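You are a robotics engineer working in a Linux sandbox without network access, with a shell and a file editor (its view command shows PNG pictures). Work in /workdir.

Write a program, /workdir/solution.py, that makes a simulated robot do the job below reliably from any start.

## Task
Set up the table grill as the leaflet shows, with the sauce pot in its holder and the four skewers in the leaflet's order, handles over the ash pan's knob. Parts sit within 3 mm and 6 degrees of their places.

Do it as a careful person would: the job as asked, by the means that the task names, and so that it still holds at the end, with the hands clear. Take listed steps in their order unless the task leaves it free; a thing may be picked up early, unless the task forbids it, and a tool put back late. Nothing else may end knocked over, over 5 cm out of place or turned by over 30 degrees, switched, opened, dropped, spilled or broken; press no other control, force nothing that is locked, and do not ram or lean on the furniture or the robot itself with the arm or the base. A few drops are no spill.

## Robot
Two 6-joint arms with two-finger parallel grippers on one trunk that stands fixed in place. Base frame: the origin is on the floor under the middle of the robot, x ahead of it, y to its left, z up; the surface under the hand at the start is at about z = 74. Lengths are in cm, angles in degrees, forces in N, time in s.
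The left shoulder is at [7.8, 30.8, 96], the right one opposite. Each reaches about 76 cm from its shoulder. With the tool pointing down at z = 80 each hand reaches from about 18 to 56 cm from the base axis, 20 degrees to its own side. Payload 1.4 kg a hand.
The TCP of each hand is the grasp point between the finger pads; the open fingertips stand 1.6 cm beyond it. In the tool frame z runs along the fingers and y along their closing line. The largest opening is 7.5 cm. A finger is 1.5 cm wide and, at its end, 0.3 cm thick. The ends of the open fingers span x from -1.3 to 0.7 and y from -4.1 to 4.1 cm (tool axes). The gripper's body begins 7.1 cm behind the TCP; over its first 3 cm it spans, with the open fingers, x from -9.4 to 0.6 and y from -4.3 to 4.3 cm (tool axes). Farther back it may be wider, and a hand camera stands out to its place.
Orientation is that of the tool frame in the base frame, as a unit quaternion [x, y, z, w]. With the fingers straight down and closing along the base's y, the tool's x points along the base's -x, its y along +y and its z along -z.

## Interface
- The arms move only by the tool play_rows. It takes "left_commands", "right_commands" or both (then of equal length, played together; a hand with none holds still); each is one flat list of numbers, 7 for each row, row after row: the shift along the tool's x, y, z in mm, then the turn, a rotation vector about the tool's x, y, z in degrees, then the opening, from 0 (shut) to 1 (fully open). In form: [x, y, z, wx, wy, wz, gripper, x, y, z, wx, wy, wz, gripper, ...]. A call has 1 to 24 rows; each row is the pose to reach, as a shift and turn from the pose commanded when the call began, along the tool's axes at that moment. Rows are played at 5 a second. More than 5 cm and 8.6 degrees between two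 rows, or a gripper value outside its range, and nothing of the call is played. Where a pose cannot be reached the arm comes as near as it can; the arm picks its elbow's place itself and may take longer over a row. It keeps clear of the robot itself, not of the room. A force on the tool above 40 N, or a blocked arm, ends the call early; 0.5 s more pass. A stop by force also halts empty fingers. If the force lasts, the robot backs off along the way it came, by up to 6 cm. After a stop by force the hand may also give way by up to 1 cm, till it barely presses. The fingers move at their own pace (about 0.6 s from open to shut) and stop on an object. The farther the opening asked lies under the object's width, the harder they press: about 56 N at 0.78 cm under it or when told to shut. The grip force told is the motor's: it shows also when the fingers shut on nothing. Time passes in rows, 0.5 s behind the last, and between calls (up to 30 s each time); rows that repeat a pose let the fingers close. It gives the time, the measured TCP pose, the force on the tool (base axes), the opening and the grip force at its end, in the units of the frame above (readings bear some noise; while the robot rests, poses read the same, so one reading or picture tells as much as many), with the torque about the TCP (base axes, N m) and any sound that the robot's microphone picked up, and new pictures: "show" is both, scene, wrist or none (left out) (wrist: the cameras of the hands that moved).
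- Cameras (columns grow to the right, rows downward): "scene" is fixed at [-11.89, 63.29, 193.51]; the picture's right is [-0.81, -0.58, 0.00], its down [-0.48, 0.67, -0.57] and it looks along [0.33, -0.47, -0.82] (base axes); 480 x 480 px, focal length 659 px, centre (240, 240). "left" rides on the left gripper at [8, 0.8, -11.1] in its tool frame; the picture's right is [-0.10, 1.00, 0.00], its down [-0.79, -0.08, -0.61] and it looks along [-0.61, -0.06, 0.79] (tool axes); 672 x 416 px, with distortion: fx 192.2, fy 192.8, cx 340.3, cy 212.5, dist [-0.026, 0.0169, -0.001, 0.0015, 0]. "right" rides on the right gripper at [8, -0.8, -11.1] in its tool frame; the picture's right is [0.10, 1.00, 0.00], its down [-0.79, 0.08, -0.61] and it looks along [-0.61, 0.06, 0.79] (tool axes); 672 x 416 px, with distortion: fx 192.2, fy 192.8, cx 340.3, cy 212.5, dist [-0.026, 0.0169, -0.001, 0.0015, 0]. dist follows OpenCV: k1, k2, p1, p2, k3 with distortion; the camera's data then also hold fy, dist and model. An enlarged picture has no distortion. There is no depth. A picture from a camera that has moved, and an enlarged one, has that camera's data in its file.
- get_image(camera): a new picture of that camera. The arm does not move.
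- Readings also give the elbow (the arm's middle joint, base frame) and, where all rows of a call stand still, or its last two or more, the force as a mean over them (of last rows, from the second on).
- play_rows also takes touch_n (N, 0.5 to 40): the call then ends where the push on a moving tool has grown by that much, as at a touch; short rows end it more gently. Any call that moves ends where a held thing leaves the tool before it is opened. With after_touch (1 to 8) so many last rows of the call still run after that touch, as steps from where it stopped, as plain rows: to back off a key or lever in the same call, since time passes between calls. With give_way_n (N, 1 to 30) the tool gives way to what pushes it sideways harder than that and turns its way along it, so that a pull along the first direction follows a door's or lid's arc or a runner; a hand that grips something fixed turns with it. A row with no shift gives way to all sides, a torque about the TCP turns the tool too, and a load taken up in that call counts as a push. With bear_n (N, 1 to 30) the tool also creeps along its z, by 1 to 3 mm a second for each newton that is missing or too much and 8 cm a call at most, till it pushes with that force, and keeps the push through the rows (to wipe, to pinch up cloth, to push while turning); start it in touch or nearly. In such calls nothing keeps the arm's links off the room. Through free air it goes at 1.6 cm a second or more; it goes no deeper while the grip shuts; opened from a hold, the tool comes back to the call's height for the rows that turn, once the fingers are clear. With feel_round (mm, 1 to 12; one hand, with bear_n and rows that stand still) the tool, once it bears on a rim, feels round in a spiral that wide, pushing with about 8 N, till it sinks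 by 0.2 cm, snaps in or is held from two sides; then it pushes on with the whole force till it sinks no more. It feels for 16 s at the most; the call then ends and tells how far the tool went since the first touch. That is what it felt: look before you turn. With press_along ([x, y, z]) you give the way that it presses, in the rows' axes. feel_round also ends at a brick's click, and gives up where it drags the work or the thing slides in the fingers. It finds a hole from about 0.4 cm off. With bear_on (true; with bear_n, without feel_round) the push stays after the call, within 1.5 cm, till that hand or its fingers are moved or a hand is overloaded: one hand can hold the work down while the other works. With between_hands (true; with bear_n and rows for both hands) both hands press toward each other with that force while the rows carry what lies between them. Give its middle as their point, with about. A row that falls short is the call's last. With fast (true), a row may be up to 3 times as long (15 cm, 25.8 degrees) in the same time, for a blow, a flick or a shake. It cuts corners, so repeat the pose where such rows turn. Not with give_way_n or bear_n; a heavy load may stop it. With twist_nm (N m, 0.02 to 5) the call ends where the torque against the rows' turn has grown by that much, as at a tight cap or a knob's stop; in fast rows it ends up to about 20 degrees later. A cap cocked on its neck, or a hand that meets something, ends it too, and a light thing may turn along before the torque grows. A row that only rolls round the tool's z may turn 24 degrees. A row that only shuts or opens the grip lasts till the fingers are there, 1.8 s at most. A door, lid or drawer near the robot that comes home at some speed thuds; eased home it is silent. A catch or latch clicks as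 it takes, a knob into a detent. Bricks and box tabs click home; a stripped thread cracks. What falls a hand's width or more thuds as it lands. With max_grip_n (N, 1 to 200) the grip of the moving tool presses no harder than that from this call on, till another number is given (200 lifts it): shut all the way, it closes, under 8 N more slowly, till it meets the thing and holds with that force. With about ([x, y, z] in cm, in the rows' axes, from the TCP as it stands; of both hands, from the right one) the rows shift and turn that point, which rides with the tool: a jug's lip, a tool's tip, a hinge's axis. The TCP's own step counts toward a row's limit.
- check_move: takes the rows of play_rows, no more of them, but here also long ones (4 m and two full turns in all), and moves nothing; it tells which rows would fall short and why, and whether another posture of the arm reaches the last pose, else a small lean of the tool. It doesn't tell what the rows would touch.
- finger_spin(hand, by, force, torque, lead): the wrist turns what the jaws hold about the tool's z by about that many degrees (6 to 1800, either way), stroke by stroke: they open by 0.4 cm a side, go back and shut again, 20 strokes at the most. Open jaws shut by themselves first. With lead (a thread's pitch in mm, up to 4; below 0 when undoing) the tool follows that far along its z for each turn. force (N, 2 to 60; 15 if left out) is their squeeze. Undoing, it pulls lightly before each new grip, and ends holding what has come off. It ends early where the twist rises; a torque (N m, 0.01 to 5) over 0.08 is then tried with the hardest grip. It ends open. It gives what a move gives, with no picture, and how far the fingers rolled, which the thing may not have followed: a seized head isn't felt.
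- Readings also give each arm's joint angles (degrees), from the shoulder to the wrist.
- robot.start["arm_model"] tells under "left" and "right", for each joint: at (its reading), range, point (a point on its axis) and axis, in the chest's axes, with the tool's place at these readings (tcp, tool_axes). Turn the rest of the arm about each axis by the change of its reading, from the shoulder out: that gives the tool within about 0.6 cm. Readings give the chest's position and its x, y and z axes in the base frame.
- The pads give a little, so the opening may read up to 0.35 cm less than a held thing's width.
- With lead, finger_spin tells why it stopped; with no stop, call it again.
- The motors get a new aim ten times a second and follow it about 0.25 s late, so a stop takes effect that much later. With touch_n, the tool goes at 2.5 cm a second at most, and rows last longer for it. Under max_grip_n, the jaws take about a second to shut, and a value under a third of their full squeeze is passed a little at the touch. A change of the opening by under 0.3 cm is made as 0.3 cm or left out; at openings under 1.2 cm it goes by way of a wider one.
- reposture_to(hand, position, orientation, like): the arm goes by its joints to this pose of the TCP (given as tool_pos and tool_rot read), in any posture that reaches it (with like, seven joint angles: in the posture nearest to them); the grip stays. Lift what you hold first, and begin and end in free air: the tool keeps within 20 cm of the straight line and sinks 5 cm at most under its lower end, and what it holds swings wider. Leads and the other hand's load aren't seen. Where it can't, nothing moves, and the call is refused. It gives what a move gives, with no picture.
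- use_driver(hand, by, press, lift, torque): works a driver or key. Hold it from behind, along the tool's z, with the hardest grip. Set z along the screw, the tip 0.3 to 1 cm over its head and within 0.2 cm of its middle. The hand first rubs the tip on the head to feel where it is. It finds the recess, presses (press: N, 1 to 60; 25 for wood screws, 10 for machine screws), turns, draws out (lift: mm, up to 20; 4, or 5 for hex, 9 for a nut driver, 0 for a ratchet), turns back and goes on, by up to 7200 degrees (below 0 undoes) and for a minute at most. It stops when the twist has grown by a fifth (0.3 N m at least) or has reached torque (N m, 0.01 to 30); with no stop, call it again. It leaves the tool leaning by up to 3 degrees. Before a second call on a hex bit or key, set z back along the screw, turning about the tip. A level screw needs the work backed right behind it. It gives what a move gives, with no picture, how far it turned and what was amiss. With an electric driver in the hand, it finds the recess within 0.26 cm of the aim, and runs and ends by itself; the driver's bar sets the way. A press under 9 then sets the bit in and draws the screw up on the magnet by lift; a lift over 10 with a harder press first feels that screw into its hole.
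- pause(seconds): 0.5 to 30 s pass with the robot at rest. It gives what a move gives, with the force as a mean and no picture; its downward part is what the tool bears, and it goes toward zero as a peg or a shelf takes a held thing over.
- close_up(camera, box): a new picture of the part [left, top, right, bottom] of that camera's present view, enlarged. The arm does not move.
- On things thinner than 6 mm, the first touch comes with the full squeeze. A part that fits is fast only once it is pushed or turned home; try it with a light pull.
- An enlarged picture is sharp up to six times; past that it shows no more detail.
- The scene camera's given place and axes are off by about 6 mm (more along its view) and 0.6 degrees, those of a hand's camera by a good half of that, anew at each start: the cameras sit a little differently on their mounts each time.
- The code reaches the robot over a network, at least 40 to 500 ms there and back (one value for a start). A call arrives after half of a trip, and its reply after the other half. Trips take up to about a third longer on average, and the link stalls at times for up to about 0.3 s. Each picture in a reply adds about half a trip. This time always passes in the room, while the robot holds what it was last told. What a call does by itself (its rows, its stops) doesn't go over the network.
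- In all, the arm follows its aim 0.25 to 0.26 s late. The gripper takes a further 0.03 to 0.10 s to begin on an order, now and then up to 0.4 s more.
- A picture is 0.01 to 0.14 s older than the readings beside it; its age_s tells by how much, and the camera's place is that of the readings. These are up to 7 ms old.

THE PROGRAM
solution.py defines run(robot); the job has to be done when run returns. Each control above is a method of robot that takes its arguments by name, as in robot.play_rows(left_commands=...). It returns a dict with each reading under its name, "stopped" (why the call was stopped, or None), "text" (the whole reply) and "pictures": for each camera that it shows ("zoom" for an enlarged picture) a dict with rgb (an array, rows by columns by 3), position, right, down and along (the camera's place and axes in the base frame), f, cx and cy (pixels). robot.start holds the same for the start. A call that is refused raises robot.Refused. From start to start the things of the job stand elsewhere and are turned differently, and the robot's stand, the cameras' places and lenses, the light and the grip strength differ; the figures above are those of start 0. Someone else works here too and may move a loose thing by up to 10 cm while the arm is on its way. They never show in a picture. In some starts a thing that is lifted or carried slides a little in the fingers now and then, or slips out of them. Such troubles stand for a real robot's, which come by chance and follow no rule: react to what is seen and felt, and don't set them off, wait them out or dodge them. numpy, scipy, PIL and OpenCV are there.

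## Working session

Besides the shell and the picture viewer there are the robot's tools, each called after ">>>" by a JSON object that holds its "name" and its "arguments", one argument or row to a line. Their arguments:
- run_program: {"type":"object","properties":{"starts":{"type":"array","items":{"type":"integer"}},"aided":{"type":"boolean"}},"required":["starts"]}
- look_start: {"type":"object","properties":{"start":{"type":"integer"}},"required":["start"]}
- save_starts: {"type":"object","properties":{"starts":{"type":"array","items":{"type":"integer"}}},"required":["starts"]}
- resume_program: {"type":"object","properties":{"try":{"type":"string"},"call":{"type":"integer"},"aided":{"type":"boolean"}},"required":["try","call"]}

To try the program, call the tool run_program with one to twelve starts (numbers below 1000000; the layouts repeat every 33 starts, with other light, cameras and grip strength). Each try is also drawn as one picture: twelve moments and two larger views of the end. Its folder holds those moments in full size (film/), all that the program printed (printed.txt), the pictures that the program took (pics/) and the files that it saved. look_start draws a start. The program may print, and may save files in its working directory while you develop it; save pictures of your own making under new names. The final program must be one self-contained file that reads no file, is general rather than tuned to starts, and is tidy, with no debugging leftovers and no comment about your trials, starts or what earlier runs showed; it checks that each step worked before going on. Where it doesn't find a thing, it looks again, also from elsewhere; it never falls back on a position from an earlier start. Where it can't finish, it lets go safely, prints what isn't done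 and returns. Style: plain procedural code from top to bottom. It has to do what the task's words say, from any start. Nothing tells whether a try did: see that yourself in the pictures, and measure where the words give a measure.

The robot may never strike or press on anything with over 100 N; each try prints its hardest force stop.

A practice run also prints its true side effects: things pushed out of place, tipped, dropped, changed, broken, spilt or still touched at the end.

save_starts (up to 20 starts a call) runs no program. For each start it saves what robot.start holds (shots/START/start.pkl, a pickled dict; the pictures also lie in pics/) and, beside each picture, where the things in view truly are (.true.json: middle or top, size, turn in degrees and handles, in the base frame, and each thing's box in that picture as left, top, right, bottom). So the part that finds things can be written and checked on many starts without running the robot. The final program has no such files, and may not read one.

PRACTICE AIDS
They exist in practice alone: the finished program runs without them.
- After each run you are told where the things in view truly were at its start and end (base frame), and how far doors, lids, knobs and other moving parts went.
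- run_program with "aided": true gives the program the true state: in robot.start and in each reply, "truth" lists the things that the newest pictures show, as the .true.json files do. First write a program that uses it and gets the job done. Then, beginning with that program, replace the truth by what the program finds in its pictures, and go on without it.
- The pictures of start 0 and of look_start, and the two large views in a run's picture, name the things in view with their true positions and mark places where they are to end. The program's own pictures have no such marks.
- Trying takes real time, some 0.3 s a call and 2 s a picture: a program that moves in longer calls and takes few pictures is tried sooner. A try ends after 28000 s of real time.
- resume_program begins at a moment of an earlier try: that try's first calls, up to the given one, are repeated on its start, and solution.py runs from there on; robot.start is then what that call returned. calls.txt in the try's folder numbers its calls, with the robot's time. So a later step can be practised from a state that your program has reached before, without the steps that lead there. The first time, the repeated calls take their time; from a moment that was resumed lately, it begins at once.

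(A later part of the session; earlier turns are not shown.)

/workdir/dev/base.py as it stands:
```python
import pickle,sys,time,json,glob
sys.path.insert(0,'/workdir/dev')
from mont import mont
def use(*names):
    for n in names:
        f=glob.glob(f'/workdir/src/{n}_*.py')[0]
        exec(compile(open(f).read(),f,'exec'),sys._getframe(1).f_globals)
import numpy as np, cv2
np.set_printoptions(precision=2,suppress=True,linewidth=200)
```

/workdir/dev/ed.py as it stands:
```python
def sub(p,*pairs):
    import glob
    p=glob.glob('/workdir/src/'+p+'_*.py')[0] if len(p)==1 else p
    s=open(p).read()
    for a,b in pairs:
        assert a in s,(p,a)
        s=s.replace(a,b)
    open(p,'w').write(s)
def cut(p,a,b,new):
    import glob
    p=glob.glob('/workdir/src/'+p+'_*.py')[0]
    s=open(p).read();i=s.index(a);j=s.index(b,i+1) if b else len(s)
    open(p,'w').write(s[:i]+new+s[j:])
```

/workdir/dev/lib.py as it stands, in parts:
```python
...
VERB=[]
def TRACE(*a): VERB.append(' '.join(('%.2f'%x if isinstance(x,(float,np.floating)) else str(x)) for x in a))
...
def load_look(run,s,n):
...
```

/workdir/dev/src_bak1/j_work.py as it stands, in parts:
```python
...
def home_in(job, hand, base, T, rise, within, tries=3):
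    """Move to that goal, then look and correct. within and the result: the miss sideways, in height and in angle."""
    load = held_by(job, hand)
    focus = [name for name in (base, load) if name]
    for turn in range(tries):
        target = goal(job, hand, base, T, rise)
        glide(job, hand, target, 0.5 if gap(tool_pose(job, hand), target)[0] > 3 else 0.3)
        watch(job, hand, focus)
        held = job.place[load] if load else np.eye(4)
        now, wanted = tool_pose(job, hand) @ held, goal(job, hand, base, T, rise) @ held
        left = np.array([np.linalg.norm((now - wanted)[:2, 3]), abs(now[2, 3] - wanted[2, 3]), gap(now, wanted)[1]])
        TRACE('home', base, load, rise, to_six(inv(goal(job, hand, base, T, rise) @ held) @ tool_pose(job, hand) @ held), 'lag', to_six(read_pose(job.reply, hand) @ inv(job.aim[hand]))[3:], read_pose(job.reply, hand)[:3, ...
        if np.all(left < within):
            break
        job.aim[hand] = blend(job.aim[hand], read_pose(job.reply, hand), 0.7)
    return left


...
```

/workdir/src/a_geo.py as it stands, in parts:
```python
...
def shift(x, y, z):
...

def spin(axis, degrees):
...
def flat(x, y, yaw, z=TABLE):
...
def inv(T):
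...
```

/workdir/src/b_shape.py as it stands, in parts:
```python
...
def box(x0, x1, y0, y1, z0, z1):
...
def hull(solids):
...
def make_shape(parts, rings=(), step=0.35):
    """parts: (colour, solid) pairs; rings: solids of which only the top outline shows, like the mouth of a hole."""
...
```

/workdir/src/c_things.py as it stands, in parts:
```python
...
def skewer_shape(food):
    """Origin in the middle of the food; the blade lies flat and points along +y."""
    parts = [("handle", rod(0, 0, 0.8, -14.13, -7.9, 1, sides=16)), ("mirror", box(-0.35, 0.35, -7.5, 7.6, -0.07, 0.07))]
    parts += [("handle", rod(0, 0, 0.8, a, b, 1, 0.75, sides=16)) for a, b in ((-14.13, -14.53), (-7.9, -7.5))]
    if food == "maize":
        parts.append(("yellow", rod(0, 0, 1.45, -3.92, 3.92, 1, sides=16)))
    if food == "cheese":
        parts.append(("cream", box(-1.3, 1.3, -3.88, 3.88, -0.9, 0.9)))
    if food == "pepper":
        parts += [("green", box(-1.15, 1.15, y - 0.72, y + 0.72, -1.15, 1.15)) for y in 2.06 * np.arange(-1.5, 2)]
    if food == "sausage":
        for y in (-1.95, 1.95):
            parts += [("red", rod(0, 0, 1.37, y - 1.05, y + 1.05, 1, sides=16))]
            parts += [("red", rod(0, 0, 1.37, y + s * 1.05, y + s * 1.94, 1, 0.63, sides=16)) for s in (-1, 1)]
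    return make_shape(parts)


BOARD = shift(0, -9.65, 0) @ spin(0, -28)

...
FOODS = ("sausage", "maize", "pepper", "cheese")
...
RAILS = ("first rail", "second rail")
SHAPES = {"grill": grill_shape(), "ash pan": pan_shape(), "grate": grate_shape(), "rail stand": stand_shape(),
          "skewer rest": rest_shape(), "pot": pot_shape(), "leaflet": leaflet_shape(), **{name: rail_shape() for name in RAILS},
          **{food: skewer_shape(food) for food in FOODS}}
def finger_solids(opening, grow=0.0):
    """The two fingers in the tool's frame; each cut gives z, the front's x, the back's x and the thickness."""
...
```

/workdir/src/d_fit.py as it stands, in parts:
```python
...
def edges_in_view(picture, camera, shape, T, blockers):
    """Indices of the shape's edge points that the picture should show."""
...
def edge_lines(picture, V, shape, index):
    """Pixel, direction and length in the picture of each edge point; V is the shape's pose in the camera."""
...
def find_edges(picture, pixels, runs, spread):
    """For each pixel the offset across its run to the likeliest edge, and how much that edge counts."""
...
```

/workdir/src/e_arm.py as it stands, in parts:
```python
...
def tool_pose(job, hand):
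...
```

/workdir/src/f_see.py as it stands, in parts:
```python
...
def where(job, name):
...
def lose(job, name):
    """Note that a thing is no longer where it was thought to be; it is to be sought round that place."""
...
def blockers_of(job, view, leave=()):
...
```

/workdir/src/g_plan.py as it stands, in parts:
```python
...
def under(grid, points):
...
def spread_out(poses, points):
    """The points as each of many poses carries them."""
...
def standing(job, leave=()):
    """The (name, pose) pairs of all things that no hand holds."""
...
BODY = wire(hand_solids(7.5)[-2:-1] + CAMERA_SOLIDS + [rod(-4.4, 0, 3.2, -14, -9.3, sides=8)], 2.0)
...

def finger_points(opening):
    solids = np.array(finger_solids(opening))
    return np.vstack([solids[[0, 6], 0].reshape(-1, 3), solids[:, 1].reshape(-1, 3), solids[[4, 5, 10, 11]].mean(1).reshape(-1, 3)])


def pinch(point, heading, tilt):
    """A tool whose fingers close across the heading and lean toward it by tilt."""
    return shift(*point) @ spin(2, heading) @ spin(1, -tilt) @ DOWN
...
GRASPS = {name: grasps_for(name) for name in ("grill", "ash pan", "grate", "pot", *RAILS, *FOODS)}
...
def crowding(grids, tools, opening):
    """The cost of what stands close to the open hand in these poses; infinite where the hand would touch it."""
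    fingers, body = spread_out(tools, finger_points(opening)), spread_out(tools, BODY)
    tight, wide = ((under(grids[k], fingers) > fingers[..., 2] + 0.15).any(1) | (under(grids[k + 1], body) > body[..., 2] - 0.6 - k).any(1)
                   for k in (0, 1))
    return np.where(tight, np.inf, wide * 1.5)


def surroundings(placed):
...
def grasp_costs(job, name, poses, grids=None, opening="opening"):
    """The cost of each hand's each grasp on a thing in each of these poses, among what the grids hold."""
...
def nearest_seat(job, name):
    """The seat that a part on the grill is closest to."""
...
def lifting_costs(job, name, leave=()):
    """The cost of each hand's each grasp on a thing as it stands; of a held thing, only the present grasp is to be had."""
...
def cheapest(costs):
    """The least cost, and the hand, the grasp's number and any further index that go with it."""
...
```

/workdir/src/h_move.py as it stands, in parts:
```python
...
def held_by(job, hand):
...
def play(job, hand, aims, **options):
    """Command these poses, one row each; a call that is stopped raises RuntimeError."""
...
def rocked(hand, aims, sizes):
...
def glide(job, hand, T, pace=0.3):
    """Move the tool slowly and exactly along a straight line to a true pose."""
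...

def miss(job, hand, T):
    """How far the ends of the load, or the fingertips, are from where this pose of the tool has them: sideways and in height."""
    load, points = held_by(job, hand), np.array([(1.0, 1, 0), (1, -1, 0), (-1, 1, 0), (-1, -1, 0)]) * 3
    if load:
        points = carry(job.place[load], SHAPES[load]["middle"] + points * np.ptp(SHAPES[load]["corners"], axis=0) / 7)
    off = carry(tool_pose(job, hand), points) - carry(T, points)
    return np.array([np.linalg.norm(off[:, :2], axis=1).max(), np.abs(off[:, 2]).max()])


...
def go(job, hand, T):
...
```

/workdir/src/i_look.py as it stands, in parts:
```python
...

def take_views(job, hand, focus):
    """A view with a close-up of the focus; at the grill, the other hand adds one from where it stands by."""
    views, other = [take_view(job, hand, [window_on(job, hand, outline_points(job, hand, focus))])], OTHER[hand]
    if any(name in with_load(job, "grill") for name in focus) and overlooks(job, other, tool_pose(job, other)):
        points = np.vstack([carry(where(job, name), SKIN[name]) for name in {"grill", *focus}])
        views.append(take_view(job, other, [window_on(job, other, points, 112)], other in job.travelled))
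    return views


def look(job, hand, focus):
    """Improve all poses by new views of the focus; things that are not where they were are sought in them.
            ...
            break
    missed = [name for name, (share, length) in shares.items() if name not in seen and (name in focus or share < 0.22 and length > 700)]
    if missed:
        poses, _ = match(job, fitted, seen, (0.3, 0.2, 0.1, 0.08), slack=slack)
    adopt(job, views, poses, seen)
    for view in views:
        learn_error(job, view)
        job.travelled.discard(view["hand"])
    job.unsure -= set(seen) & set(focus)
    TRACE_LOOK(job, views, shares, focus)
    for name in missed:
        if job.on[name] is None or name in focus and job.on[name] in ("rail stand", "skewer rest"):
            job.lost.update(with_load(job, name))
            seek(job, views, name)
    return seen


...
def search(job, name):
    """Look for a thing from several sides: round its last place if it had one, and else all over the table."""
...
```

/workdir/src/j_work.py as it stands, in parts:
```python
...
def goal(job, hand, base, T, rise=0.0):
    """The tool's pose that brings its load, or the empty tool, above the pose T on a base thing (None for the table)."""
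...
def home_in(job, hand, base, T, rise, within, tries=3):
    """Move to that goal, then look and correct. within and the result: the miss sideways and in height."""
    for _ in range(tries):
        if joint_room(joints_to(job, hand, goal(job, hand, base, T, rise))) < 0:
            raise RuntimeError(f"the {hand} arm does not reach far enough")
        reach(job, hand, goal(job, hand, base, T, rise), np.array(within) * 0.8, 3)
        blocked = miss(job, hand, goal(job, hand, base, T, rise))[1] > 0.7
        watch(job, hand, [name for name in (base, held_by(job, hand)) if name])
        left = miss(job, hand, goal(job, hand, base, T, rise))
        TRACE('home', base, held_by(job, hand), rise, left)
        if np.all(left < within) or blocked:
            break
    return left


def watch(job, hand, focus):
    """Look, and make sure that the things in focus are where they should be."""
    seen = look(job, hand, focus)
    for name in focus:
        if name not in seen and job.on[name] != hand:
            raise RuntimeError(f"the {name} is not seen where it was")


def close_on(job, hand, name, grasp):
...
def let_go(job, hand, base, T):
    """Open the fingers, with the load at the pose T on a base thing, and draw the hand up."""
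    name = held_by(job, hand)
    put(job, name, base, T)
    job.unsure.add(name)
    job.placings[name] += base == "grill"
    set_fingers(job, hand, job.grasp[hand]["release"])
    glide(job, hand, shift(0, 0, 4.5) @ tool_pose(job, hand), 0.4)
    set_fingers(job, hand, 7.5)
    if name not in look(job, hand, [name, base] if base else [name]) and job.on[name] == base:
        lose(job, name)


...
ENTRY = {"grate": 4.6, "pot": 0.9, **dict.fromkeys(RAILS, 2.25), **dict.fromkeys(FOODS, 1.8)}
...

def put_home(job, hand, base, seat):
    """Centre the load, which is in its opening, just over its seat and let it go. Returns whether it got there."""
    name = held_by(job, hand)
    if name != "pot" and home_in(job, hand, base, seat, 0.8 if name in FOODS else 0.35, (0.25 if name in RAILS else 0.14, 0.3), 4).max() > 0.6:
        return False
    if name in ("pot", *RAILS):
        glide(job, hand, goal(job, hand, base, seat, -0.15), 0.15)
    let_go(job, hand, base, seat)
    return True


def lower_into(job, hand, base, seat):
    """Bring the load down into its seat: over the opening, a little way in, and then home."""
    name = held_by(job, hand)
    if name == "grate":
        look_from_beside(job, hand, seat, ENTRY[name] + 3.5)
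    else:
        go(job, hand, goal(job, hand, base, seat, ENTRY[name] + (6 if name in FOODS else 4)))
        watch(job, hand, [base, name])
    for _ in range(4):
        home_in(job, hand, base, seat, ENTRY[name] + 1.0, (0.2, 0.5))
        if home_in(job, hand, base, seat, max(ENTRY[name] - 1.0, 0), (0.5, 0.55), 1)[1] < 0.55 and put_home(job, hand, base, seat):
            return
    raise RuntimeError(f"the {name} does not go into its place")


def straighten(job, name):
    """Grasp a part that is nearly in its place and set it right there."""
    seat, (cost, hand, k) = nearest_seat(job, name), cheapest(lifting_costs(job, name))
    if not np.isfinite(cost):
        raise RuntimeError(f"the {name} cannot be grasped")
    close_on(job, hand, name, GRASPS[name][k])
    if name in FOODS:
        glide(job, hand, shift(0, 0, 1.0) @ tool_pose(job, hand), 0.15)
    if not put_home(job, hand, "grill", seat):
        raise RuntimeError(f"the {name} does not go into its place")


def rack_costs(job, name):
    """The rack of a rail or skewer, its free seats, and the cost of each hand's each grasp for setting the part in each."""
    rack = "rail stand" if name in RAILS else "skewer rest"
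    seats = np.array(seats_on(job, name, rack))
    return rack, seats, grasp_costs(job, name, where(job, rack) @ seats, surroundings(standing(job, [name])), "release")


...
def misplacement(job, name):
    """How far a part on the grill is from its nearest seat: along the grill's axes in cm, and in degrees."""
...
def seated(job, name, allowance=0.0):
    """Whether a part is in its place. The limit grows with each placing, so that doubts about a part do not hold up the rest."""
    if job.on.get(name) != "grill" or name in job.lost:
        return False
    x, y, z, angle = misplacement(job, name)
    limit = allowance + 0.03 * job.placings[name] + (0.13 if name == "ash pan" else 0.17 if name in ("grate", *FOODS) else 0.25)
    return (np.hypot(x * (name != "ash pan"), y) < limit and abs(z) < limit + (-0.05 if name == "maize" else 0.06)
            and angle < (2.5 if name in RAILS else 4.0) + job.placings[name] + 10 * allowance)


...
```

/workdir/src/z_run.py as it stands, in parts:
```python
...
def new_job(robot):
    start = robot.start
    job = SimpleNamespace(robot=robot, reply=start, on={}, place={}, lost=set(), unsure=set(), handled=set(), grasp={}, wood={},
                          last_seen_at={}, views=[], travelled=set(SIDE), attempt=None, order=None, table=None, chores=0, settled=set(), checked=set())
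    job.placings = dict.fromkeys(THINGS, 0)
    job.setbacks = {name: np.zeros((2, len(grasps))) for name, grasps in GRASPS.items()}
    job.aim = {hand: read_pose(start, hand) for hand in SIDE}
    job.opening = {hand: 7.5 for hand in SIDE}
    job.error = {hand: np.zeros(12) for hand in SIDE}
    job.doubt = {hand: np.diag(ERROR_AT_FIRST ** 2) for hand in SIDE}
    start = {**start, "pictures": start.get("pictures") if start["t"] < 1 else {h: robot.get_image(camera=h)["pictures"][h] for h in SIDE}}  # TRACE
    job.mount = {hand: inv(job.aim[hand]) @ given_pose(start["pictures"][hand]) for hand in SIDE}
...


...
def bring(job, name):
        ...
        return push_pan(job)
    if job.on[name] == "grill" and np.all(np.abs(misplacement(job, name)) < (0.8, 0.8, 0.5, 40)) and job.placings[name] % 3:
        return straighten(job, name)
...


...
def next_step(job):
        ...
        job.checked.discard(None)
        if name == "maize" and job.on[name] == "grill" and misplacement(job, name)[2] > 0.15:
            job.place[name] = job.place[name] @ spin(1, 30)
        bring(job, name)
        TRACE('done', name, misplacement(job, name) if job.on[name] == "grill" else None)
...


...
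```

View /workdir/view/a.png

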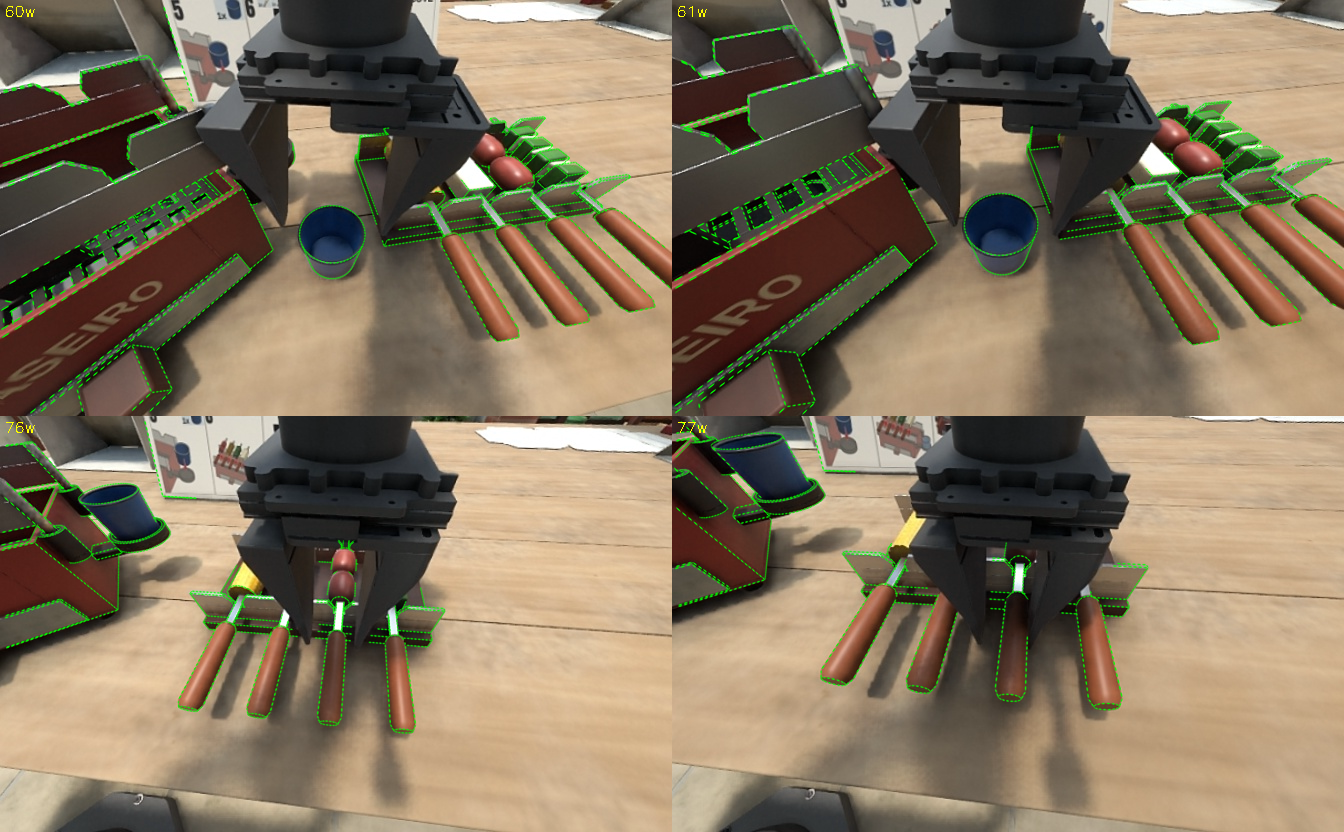

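```bash
cd /workdir/dev; cat > /tmp/e.py <<'E'
from ed import *
sub('c',('("mirror", box(-0.35, 0.35, -7.5, 7.6, -0.07, 0.07))]','("mirror", box(-0.35, 0.35, -7.5, 7.6, -0.1, 0.1))]'),
('''BOARD = shift''','''BLADE = make_shape([("mirror", box(-0.35, 0.35, a, b, -0.12, 0.12)) for a, b in ((-7.5, -3.9), (3.9, 7.6))], step=0.15)
BOARD = shift'''))
sub('g',('''def finger_points(opening):
    solids = np.array(finger_solids(opening))
    return np.vstack([solids[[0, 6], 0].reshape(-1, 3), solids[:, 1].reshape(-1, 3), solids[[4, 5, 10, 11]].mean(1).reshape(-1, 3)])
''','''def finger_points(opening):
    """Points on the fingers; first those on their slim ends."""
    solids = np.array(finger_solids(opening))
    rings = np.vstack([solids[[0, 6], 0], solids[[0, 6, 1, 7, 2, 8], 1]])
    roots = [np.linspace(ring[3], ring[2], count) for k, count in ((3, 4), (4, 5), (5, 7)) for ring in solids[[k, k + 6], 1]]
    return np.vstack([*rings, *roots])
'''),
('''    fingers, body = spread_out(tools, finger_points(opening)), spread_out(tools, BODY)
    tight, wide = ((under(grids[k], fingers) > fingers[..., 2] + 0.15).any(1) | (under(grids[k + 1], body) > body[..., 2] - 0.6 - k).any(1)
                   for k in (0, 1))
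''','''    points = spread_out(tools, np.vstack([finger_points(opening), BODY]))
    tips, body = points[:, :32], points[:, 32:]
    tight, wide = ((under(grids[k], tips) > tips[..., 2] + 0.15).any(1) | (under(grids[k + 1], body) > body[..., 2] - 0.6 - k).any(1)
                   for k in (0, 1))
'''))
sub('h',('''def miss(job''','''def ease_down(job, hand, depth):
    """Sink a few millimetres, rocking no more than the joints' bands take up."""
    aims = [shift(0, 0, -depth * min(k / 6, 1)) @ job.aim[hand] for k in range(1, 11)]
    play(job, hand, rocked(hand, aims, np.ones(len(aims))))


def miss(job'''))
sub('i',('''def take_views(job''','''def check_blade(job, views, name):
    """Note whether a skewer's blade lies flat or stands on its edge."""
    T, solid, sums = where(job, name), hull([solid for colour, solid in SHAPES[name]["parts"] if colour != "mirror"]), np.full((2, 2), 1e-6)
    for view, (k, P) in itertools.product(views, enumerate((T, T @ spin(1, 90)))):
        picture = view["pictures"][-1]
        camera = view["tool"] @ picture["mount"]
        index = edges_in_view(picture, camera, BLADE, P, blockers_of(job, view, [name]) + [(solid, T)])
        if len(index):
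            _, pixels, runs, lengths = edge_lines(picture, inv(camera) @ P, BLADE, index)
            sums[k] += find_edges(picture, pixels, runs, 1.2)[1] @ lengths, lengths.sum()
    flat_share, edge_share = sums[:, 0] / sums[:, 1]
    TRACE('  blade', name, flat_share, edge_share, sums[:, 1])
    if sums[:, 1].min() > 100 and abs(flat_share - edge_share) > 0.1:
        job.on_edge[name] = edge_share > flat_share


def take_views(job'''),
('''    job.unsure -= set(seen) & set(focus)
''','''    job.unsure -= set(seen) & set(focus)
    for name in set(seen) & set(focus) & set(FOODS):
        if job.on[name] == "grill":
            check_blade(job, views, name)
'''))
sub('j',('''        blocked = miss(job, hand, goal(job, hand, base, T, rise))[1] > 0.7
''','''        target = goal(job, hand, base, T, rise)
        blocked = miss(job, hand, target)[1] > 0.7 and tool_pose(job, hand)[2, 3] > target[2, 3] - 0.2
'''),
('''    seen = look(job, hand, focus)
    for name in focus:
        if name not in seen and job.on[name] != hand:
''','''    job.unsure.update(name for name in focus if job.on[name] == "grill")
    seen = look(job, hand, focus)
    for name in focus:
        if name not in seen and job.on[name] != hand:
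            if job.on[name] == "grill":
                lose(job, name)
'''))
cut('j','def put_home','def lower_into','''def put_home(job, hand, base, seat, roll=0):
    """Centre the load just over its seat and let it go. Returns whether it got there."""
    name = held_by(job, hand)
    rise, within = (0.8, 0.14) if name in FOODS else (0.35, 0.25 if name in RAILS else 0.14)
    if name != "pot" and home_in(job, hand, base, seat @ spin(1, roll), rise, (within, 0.3), 4).max() > 0.6:
        return False
    if name in FOODS:
        ease_down(job, hand, where(job, name)[2, 3] - (where(job, base) @ seat)[2, 3] - 0.25)
    elif name != "grate":
        glide(job, hand, goal(job, hand, base, seat, -0.15), 0.15)
    let_go(job, hand, base, seat)
    return True


''')
cut('j','def straighten','def rack_costs','''def straighten(job, name):
    """Grasp a part that is nearly in its place and set it right there; a blade on its edge is rolled so that it falls flat."""
    seat, rolls = nearest_seat(job, name), (-40, 40) if job.on_edge.get(name) else (0,)
    there = grasp_costs(job, name, np.array([where(job, "grill") @ seat @ spin(1, a) for a in rolls]), surroundings(standing(job, [name])))
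    cost, hand, k, roll = cheapest(lifting_costs(job, name)[..., None] + there)
    if not np.isfinite(cost):
        raise RuntimeError(f"the {name} cannot be grasped")
    close_on(job, hand, name, GRASPS[name][k])
    if name in FOODS:
        glide(job, hand, shift(0, 0, 1.0) @ tool_pose(job, hand), 0.15)
    if not put_home(job, hand, "grill", seat, rolls[roll]):
        raise RuntimeError(f"the {name} does not go into its place")


''')
sub('j',('''    if job.on.get(name) != "grill" or name in job.lost:
''','''    if job.on.get(name) != "grill" or name in job.lost or job.on_edge.get(name):
'''),('''abs(z) < limit + (-0.05 if name == "maize" else 0.06)''','''abs(z) < limit + 0.06'''),
('''    job.placings[name] += base == "grill"
''','''    job.placings[name] += base == "grill"
    job.on_edge[name] = False
'''),
('''        if home_in(job, hand, base, seat, max(ENTRY[name] - 1.0, 0), (0.5, 0.55), 1)[1] < 0.55 and put_home(job, hand, base, seat):
''','''        entered = name in FOODS or home_in(job, hand, base, seat, max(ENTRY[name] - 1.0, 0), (0.5, 0.55), 1)[1] < 0.55
        if entered and put_home(job, hand, base, seat):
'''))
sub('z',('''        if name == "maize" and job.on[name] == "grill" and misplacement(job, name)[2] > 0.15:
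            job.place[name] = job.place[name] @ spin(1, 30)
''',''),('''< (0.8, 0.8, 0.5, 40)) and job.placings[name] % 3:''','''< (0.8, 0.8, 0.5, 20)) and (job.placings[name] % 3 or job.on_edge.get(name)):'''),
('grasp={}, wood={},','grasp={}, wood={}, on_edge={},'))
E
./py /tmp/e.py; cat > /tmp/a.py <<'E'
from lib import *
import re
np.set_printoptions(precision=2,suppress=True,linewidth=200)
print(finger_points(3).shape, finger_points(3)[:32,2].min())
for d in sorted(glob.glob('/workdir/runs/028_*')):
    s=int(d.split('start')[1]);txt=open(d+'/trace.txt').read().split('\n')
    for i,l in enumerate(txt):
        m=re.search(r'done (maize|sausage|pepper|cheese) \[|inspected.*sausa',l)
        if not m: continue
        n=int(re.search(r'look (\d+)',[x for x in txt[:i] if '] look ' in x][-1]).group(1))
        job,v,tr=load_look(28,s,n);job.on_edge={};VERB.clear()
        for name in [m.group(1)] if m.group(1) else FOODS:
            check_blade(job,[v]+v['more'],name)
        print(s,n,' '.join(x[7:] for x in VERB),[k for k in job.on_edge if job.on_edge[k]])
E
./py /tmp/a.py
```

```text
(64, 3) -2.5
1 77  sausage 0.75 0.35 [707.18 716.61] []
1 85  maize 0.69 0.34 [646.22 649.86] []
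1 93  pepper 0.73 0.38 [583.83 657.71] []
1 102  cheese 0.74 0.30 [631.55 624.17] []
1 103  sausage 0.64 0.43 [502.41 552.83]  maize 0.60 0.48 [415.94 457.1 ]  pepper 0.60 0.45 [292.03 317.67]  cheese 0.64 0.48 [318.18 336.84] []
16 70  sausage 0.29 0.69 [677.47 685.07] ['sausage']
16 79  maize 0.69 0.20 [597.86 592.88] []
16 87  pepper 0.71 0.19 [601.79 600.79] []
16 95  cheese 0.72 0.21 [550.4  557.06] []
16 96  sausage 0.33 0.47 [678.99 702.19]  maize 0.61 0.15 [572.61 581.8 ]  pepper 0.70 0.21 [566.99 578.9 ]  cheese 0.72 0.27 [557.75 564.96] ['sausage']
16 101  sausage 0.34 0.62 [666.97 683.03] ['sausage']
16 102  sausage 0.26 0.62 [669.34 687.72]  maize 0.62 0.14 [581.83 587.5 ]  pepper 0.68 0.22 [566.68 578.71]  cheese 0.72 0.28 [557.65 564.71] ['sausage']
22 85  sausage 0.67 0.17 [524.61 530.34] []
22 93  maize 0.70 0.15 [486.27 500.63] []
22 102  pepper 0.78 0.18 [442.92 493.83] []
22 110  cheese 0.72 0.14 [476.86 491.2 ] []
22 111  sausage 0.75 0.18 [528.62 542.56]  maize 0.69 0.22 [484.52 494.5 ]  pepper 0.78 0.42 [440.71 471.05]  cheese 0.70 0.41 [411.2  438.56] []
27 86  sausage 0.66 0.25 [585.67 586.94] []
27 92  sausage 0.68 0.23 [593.52 596.5 ] []
27 103  maize 0.62 0.16 [536.94 540.14] []
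27 111  pepper 0.64 0.14 [515.72 537.97] []
27 122  cheese 0.70 0.18 [533.12 557.15] []
27 129  cheese 0.70 0.19 [520.79 527.87] []
27 130  sausage 0.65 0.19 [519.83 619.15]  maize 0.65 0.15 [526.18 548.87]  pepper 0.67 0.30 [472.46 518.35]  cheese 0.67 0.34 [444.53 492.34] []
28 81  sausage 0.71 0.36 [586.27 568.47] []
28 87  sausage 0.64 0.15 [548.65 538.51] []
28 105  maize 0.21 0.62 [521.77 526.99] ['maize']
3 73  sausage 0.75 0.09 [393.88 381.35] []
3 81  maize 0.68 0.13 [336.72 324.8 ] []
3 90  pepper 0.71 0.20 [345.58 336.39] []
3 98  cheese 0.75 0.23 [368.12 386.3 ] []
3 99  sausage 0.66 0.38 [428.61 455.25]  maize 0.67 0.29 [438.19 450.01]  pepper 0.75 0.25 [464.64 492.22]  cheese 0.74 0.24 [511.7  532.87] []
4 93  sausage 0.72 0.18 [627.43 619.9 ] []
4 101  maize 0.64 0.16 [599.72 602.01] []
4 110  pepper 0.70 0.21 [530.54 563.86] []
4 118  cheese 0.73 0.18 [534.71 553.75] []
4 119  sausage 0.72 0.19 [621.34 623.58]  maize 0.66 0.18 [558.36 561.99]  pepper 0.70 0.26 [480.12 538.71]  cheese 0.69 0.33 [489.06 526.67] []
5 68  sausage 0.66 0.24 [726.37 733.69] []
5 76  maize 0.64 0.18 [629.75 635.74] []
5 84  pepper 0.66 0.19 [613.27 614.88] []
5 93  cheese 0.57 0.21 [604.59 612.52] []
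5 94  sausage 0.63 0.33 [676.85 689.35]  maize 0.62 0.22 [615.49 609.67]  pepper 0.65 0.24 [586.18 592.96]  cheese 0.65 0.24 [580.66 573.56] []
7 79  sausage 0.68 0.30 [712.8  714.76] []
7 88  maize 0.66 0.25 [635.06 621.14] []
7 100  pepper 0.67 0.32 [606.74 587.31] []
7 108  cheese 0.65 0.21 [604.97 588.65] []
7 109  sausage 0.66 0.48 [607.37 613.18]  maize 0.58 0.34 [595.35 595.29]  pepper 0.61 0.31 [597.76 578.42]  cheese 0.63 0.20 [603.62 594.07] []
9 73  sausage 0.77 0.27 [704.27 701.63] []
9 81  maize 0.73 0.23 [602.62 597.47] []
9 90  pepper 0.72 0.21 [599.62 600.83] []
9 98  cheese 0.70 0.18 [605.46 603.24] []
9 99  sausage 0.76 0.32 [672.03 667.69]  maize 0.69 0.20 [586.97 592.26]  pepper 0.68 0.18 [567.25 575.69]  cheese 0.68 0.23 [562.81 574.21] []
```

```bash
cd /workdir/dev; cat sim.py | head -60
```

```text
# planner-only walk through the whole job, motions stubbed
from lib import *
from top import top
L=pickle.load(open('lays.pkl','rb'))
import plan as P
def test(a):
    s,jit=a
    job=P.mkjob(s);rng=np.random.default_rng(s+100*jit);log=[]
    job.order=[str(f) for f in rng.permutation(FOODS)];job.ready=False;job.checked=set();job.settled=set();job.placings=dict.fromkeys(PARTS,0);job.opening={};job.attempt=None
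    if jit:
        X=flat(*rng.normal(0,1.0,2),rng.normal(0,1.5),0)
        for n in job.place:
            if job.on[n] is None: job.place[n]=X@job.place[n]
    G=next_step.__globals__;snap=[]
    def pick(job,hand,name,grasp): job.h=(hand,name,grasp)
    def set_down(job,hand,spot): put(job,job.h[1],None,spot);log.append('park:'+job.h[1][:5])
    def lower_into(job,hand,base,seat): put(job,job.h[1],base,seat)
    def drag_grill(job,way):
        total = np.cumsum(grasp_costs(job, "grill", way, surroundings(standing(job, ["grill"]))), 2)
        n=np.isfinite(total).sum(2).max()
        if n<2: raise RuntimeError('grill out of reach')
        job.place['grill']=way[n-1];log.append('drag%d'%n)
    class Done(Exception): pass
    def go(job,hand,T):
        f=sys._getframe(1).f_locals; job.place['grate']=shift(*f['pull'])@job.place['grate'];log.append(VERB[-1]);raise Done
    G.update(inspect=lambda job:None,pick=pick,set_down=set_down,lower_into=lower_into,slide_in_pan=lambda job,hand,seat:lower_into(job,hand,'grill',shift(0,-PAN_STOP,0)@seat),push_pan=lambda job:(pan_push(job),put(job,'ash pan','grill',shift(0,-6.5,1.4))),drag_grill=drag_grill,go=go)
    VERB.clear()
    for k in range(45):
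        try:
            if not next_step(job): break
        except Done: pass
        except RuntimeError as e: log.append('!!! '+str(e));break
    else: log.append('!!! LOOP')
    costs=[float(l.split()[-4]) for l in VERB if l.startswith('bring')]
    return f'{s}.{jit} '+' '.join(log)+' | '+' '.join('%.0f'%c for c in costs),top({n:where(job,n) for n in job.place},4.5)
if __name__=='__main__':
    from multiprocessing import Pool
    cv2.setNumThreads(1);ims=[];S=[(int(a.split('.')[0]),int((a+'.0').split('.')[1])) for a in sys.argv[1:] if a[0]!='j'] or [(s,int(j[1:])) for j in sys.argv[1:] or ['j0'] for s in range(33)]
    with Pool(2) as p:
        for o,im in p.imap(test,S): print(o,flush=True);ims.append(im)
    mont(ims[:6],2,'/workdir/view/a.png',1,S[:6])
```

```bash
cd /workdir; ls; ls dev src; wc -l src/*; cat dev/sim.py; cat dev/build.py
```

```text
__pycache__
dev
pics
runs
shots
solution.py
src
start0
view
dev:
__pycache__
base.py
build.py
cal.pkl
cal.py
cal2.py
cal3.pkl
cal3.py
col.py
cons.py
det.py
dims.py
dims2.py
e1.py
e2.py
e3.py
ed.py
errs.py
exp_pull.py
exp_rail.py
fin.py
fing.py
hy.py
judge.py
k0.py
kin.py
lay.py
lay2.py
lays.pkl
lean.py
lib.py
mklay.py
mkres.py
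mont.py
mot0.py
mot1.py
plan.py
py
sheet.py
show.py
show2.py
show3.py
sim.py
src_bak1
src_bak2
src_bak3
src_bak4
src_bak5
t.py
top.py
tr.sh
trace.py
v1.py
v2.py
v3.py
v4.py
v5.py
v6.py
x_body.py
x_dith.py
x_hyst.py
x_survey.py

src:
a_geo.py
b_shape.py
c_things.py
d_fit.py
e_arm.py
f_see.py
g_plan.py
h_move.py
i_look.py
j_work.py
z_run.py
    75 src/a_geo.py
    80 src/b_shape.py
   118 src/c_things.py
   214 src/d_fit.py
    92 src/e_arm.py
   308 src/f_see.py
   344 src/g_plan.py
   159 src/h_move.py
   311 src/i_look.py
   346 src/j_work.py
   167 src/z_run.py
  2214 total
# planner-only walk through the whole job, motions stubbed
from lib import *
from top import top
L=pickle.load(open('lays.pkl','rb'))
import plan as P
def test(a):
    s,jit=a
    job=P.mkjob(s);rng=np.random.default_rng(s+100*jit);log=[]
    job.order=[str(f) for f in rng.permutation(FOODS)];job.ready=False;job.checked=set();job.settled=set();job.placings=dict.fromkeys(PARTS,0);job.opening={};job.attempt=None
    if jit:
        X=flat(*rng.normal(0,1.0,2),rng.normal(0,1.5),0)
        for n in job.place:
            if job.on[n] is None: job.place[n]=X@job.place[n]
    G=next_step.__globals__;snap=[]
    def pick(job,hand,name,grasp): job.h=(hand,name,grasp)
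    def set_down(job,hand,spot): put(job,job.h[1],None,spot);log.append('park:'+job.h[1][:5])
    def lower_into(job,hand,base,seat): put(job,job.h[1],base,seat)
    def drag_grill(job,way):
        total = np.cumsum(grasp_costs(job, "grill", way, surroundings(standing(job, ["grill"]))), 2)
        n=np.isfinite(total).sum(2).max()
        if n<2: raise RuntimeError('grill out of reach')
        job.place['grill']=way[n-1];log.append('drag%d'%n)
    class Done(Exception): pass
    def go(job,hand,T):
        f=sys._getframe(1).f_locals; job.place['grate']=shift(*f['pull'])@job.place['grate'];log.append(VERB[-1]);raise Done
    G.update(inspect=lambda job:None,pick=pick,set_down=set_down,lower_into=lower_into,slide_in_pan=lambda job,hand,seat:lower_into(job,hand,'grill',shift(0,-PAN_STOP,0)@seat),push_pan=lambda job:(pan_push(job),put(job,'ash pan','grill',shift(0,-6.5,1.4))),drag_grill=drag_grill,go=go)
    VERB.clear()
    for k in range(45):
        try:
            if not next_step(job): break
        except Done: pass
        except RuntimeError as e: log.append('!!! '+str(e));break
    else: log.append('!!! LOOP')
    costs=[float(l.split()[-4]) for l in VERB if l.startswith('bring')]
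    return f'{s}.{jit} '+' '.join(log)+' | '+' '.join('%.0f'%c for c in costs),top({n:where(job,n) for n in job.place},4.5)
if __name__=='__main__':
    from multiprocessing import Pool
    cv2.setNumThreads(1);ims=[];S=[(int(a.split('.')[0]),int((a+'.0').split('.')[1])) for a in sys.argv[1:] if a[0]!='j'] or [(s,int(j[1:])) for j in sys.argv[1:] or ['j0'] for s in range(33)]
    with Pool(2) as p:
        for o,im in p.imap(test,S): print(o,flush=True);ims.append(im)
    mont(ims[:6],2,'/workdir/view/a.png',1,S[:6])
import glob,sys,re
final='final' in sys.argv
parts=[open(f).read().strip('\n') for f in sorted(glob.glob('/workdir/src/*.py'))]
extra=[a for a in sys.argv[1:] if a.endswith('.py')]
s='\n\n\n'.join(parts)+'\n'
if final: s=''.join(l for l in s.splitlines(True) if 'TRACE' not in l)
else: s+='\n\n'+open('/workdir/dev/trace.py').read()+''.join('\n'+open(f).read() for f in extra)
s=re.sub(r'\n{4,}','\n\n\n',s)
compile(s,'s','exec');open('/workdir/solution.py','w').write(s);print(len(s.splitlines()),'lines')
```

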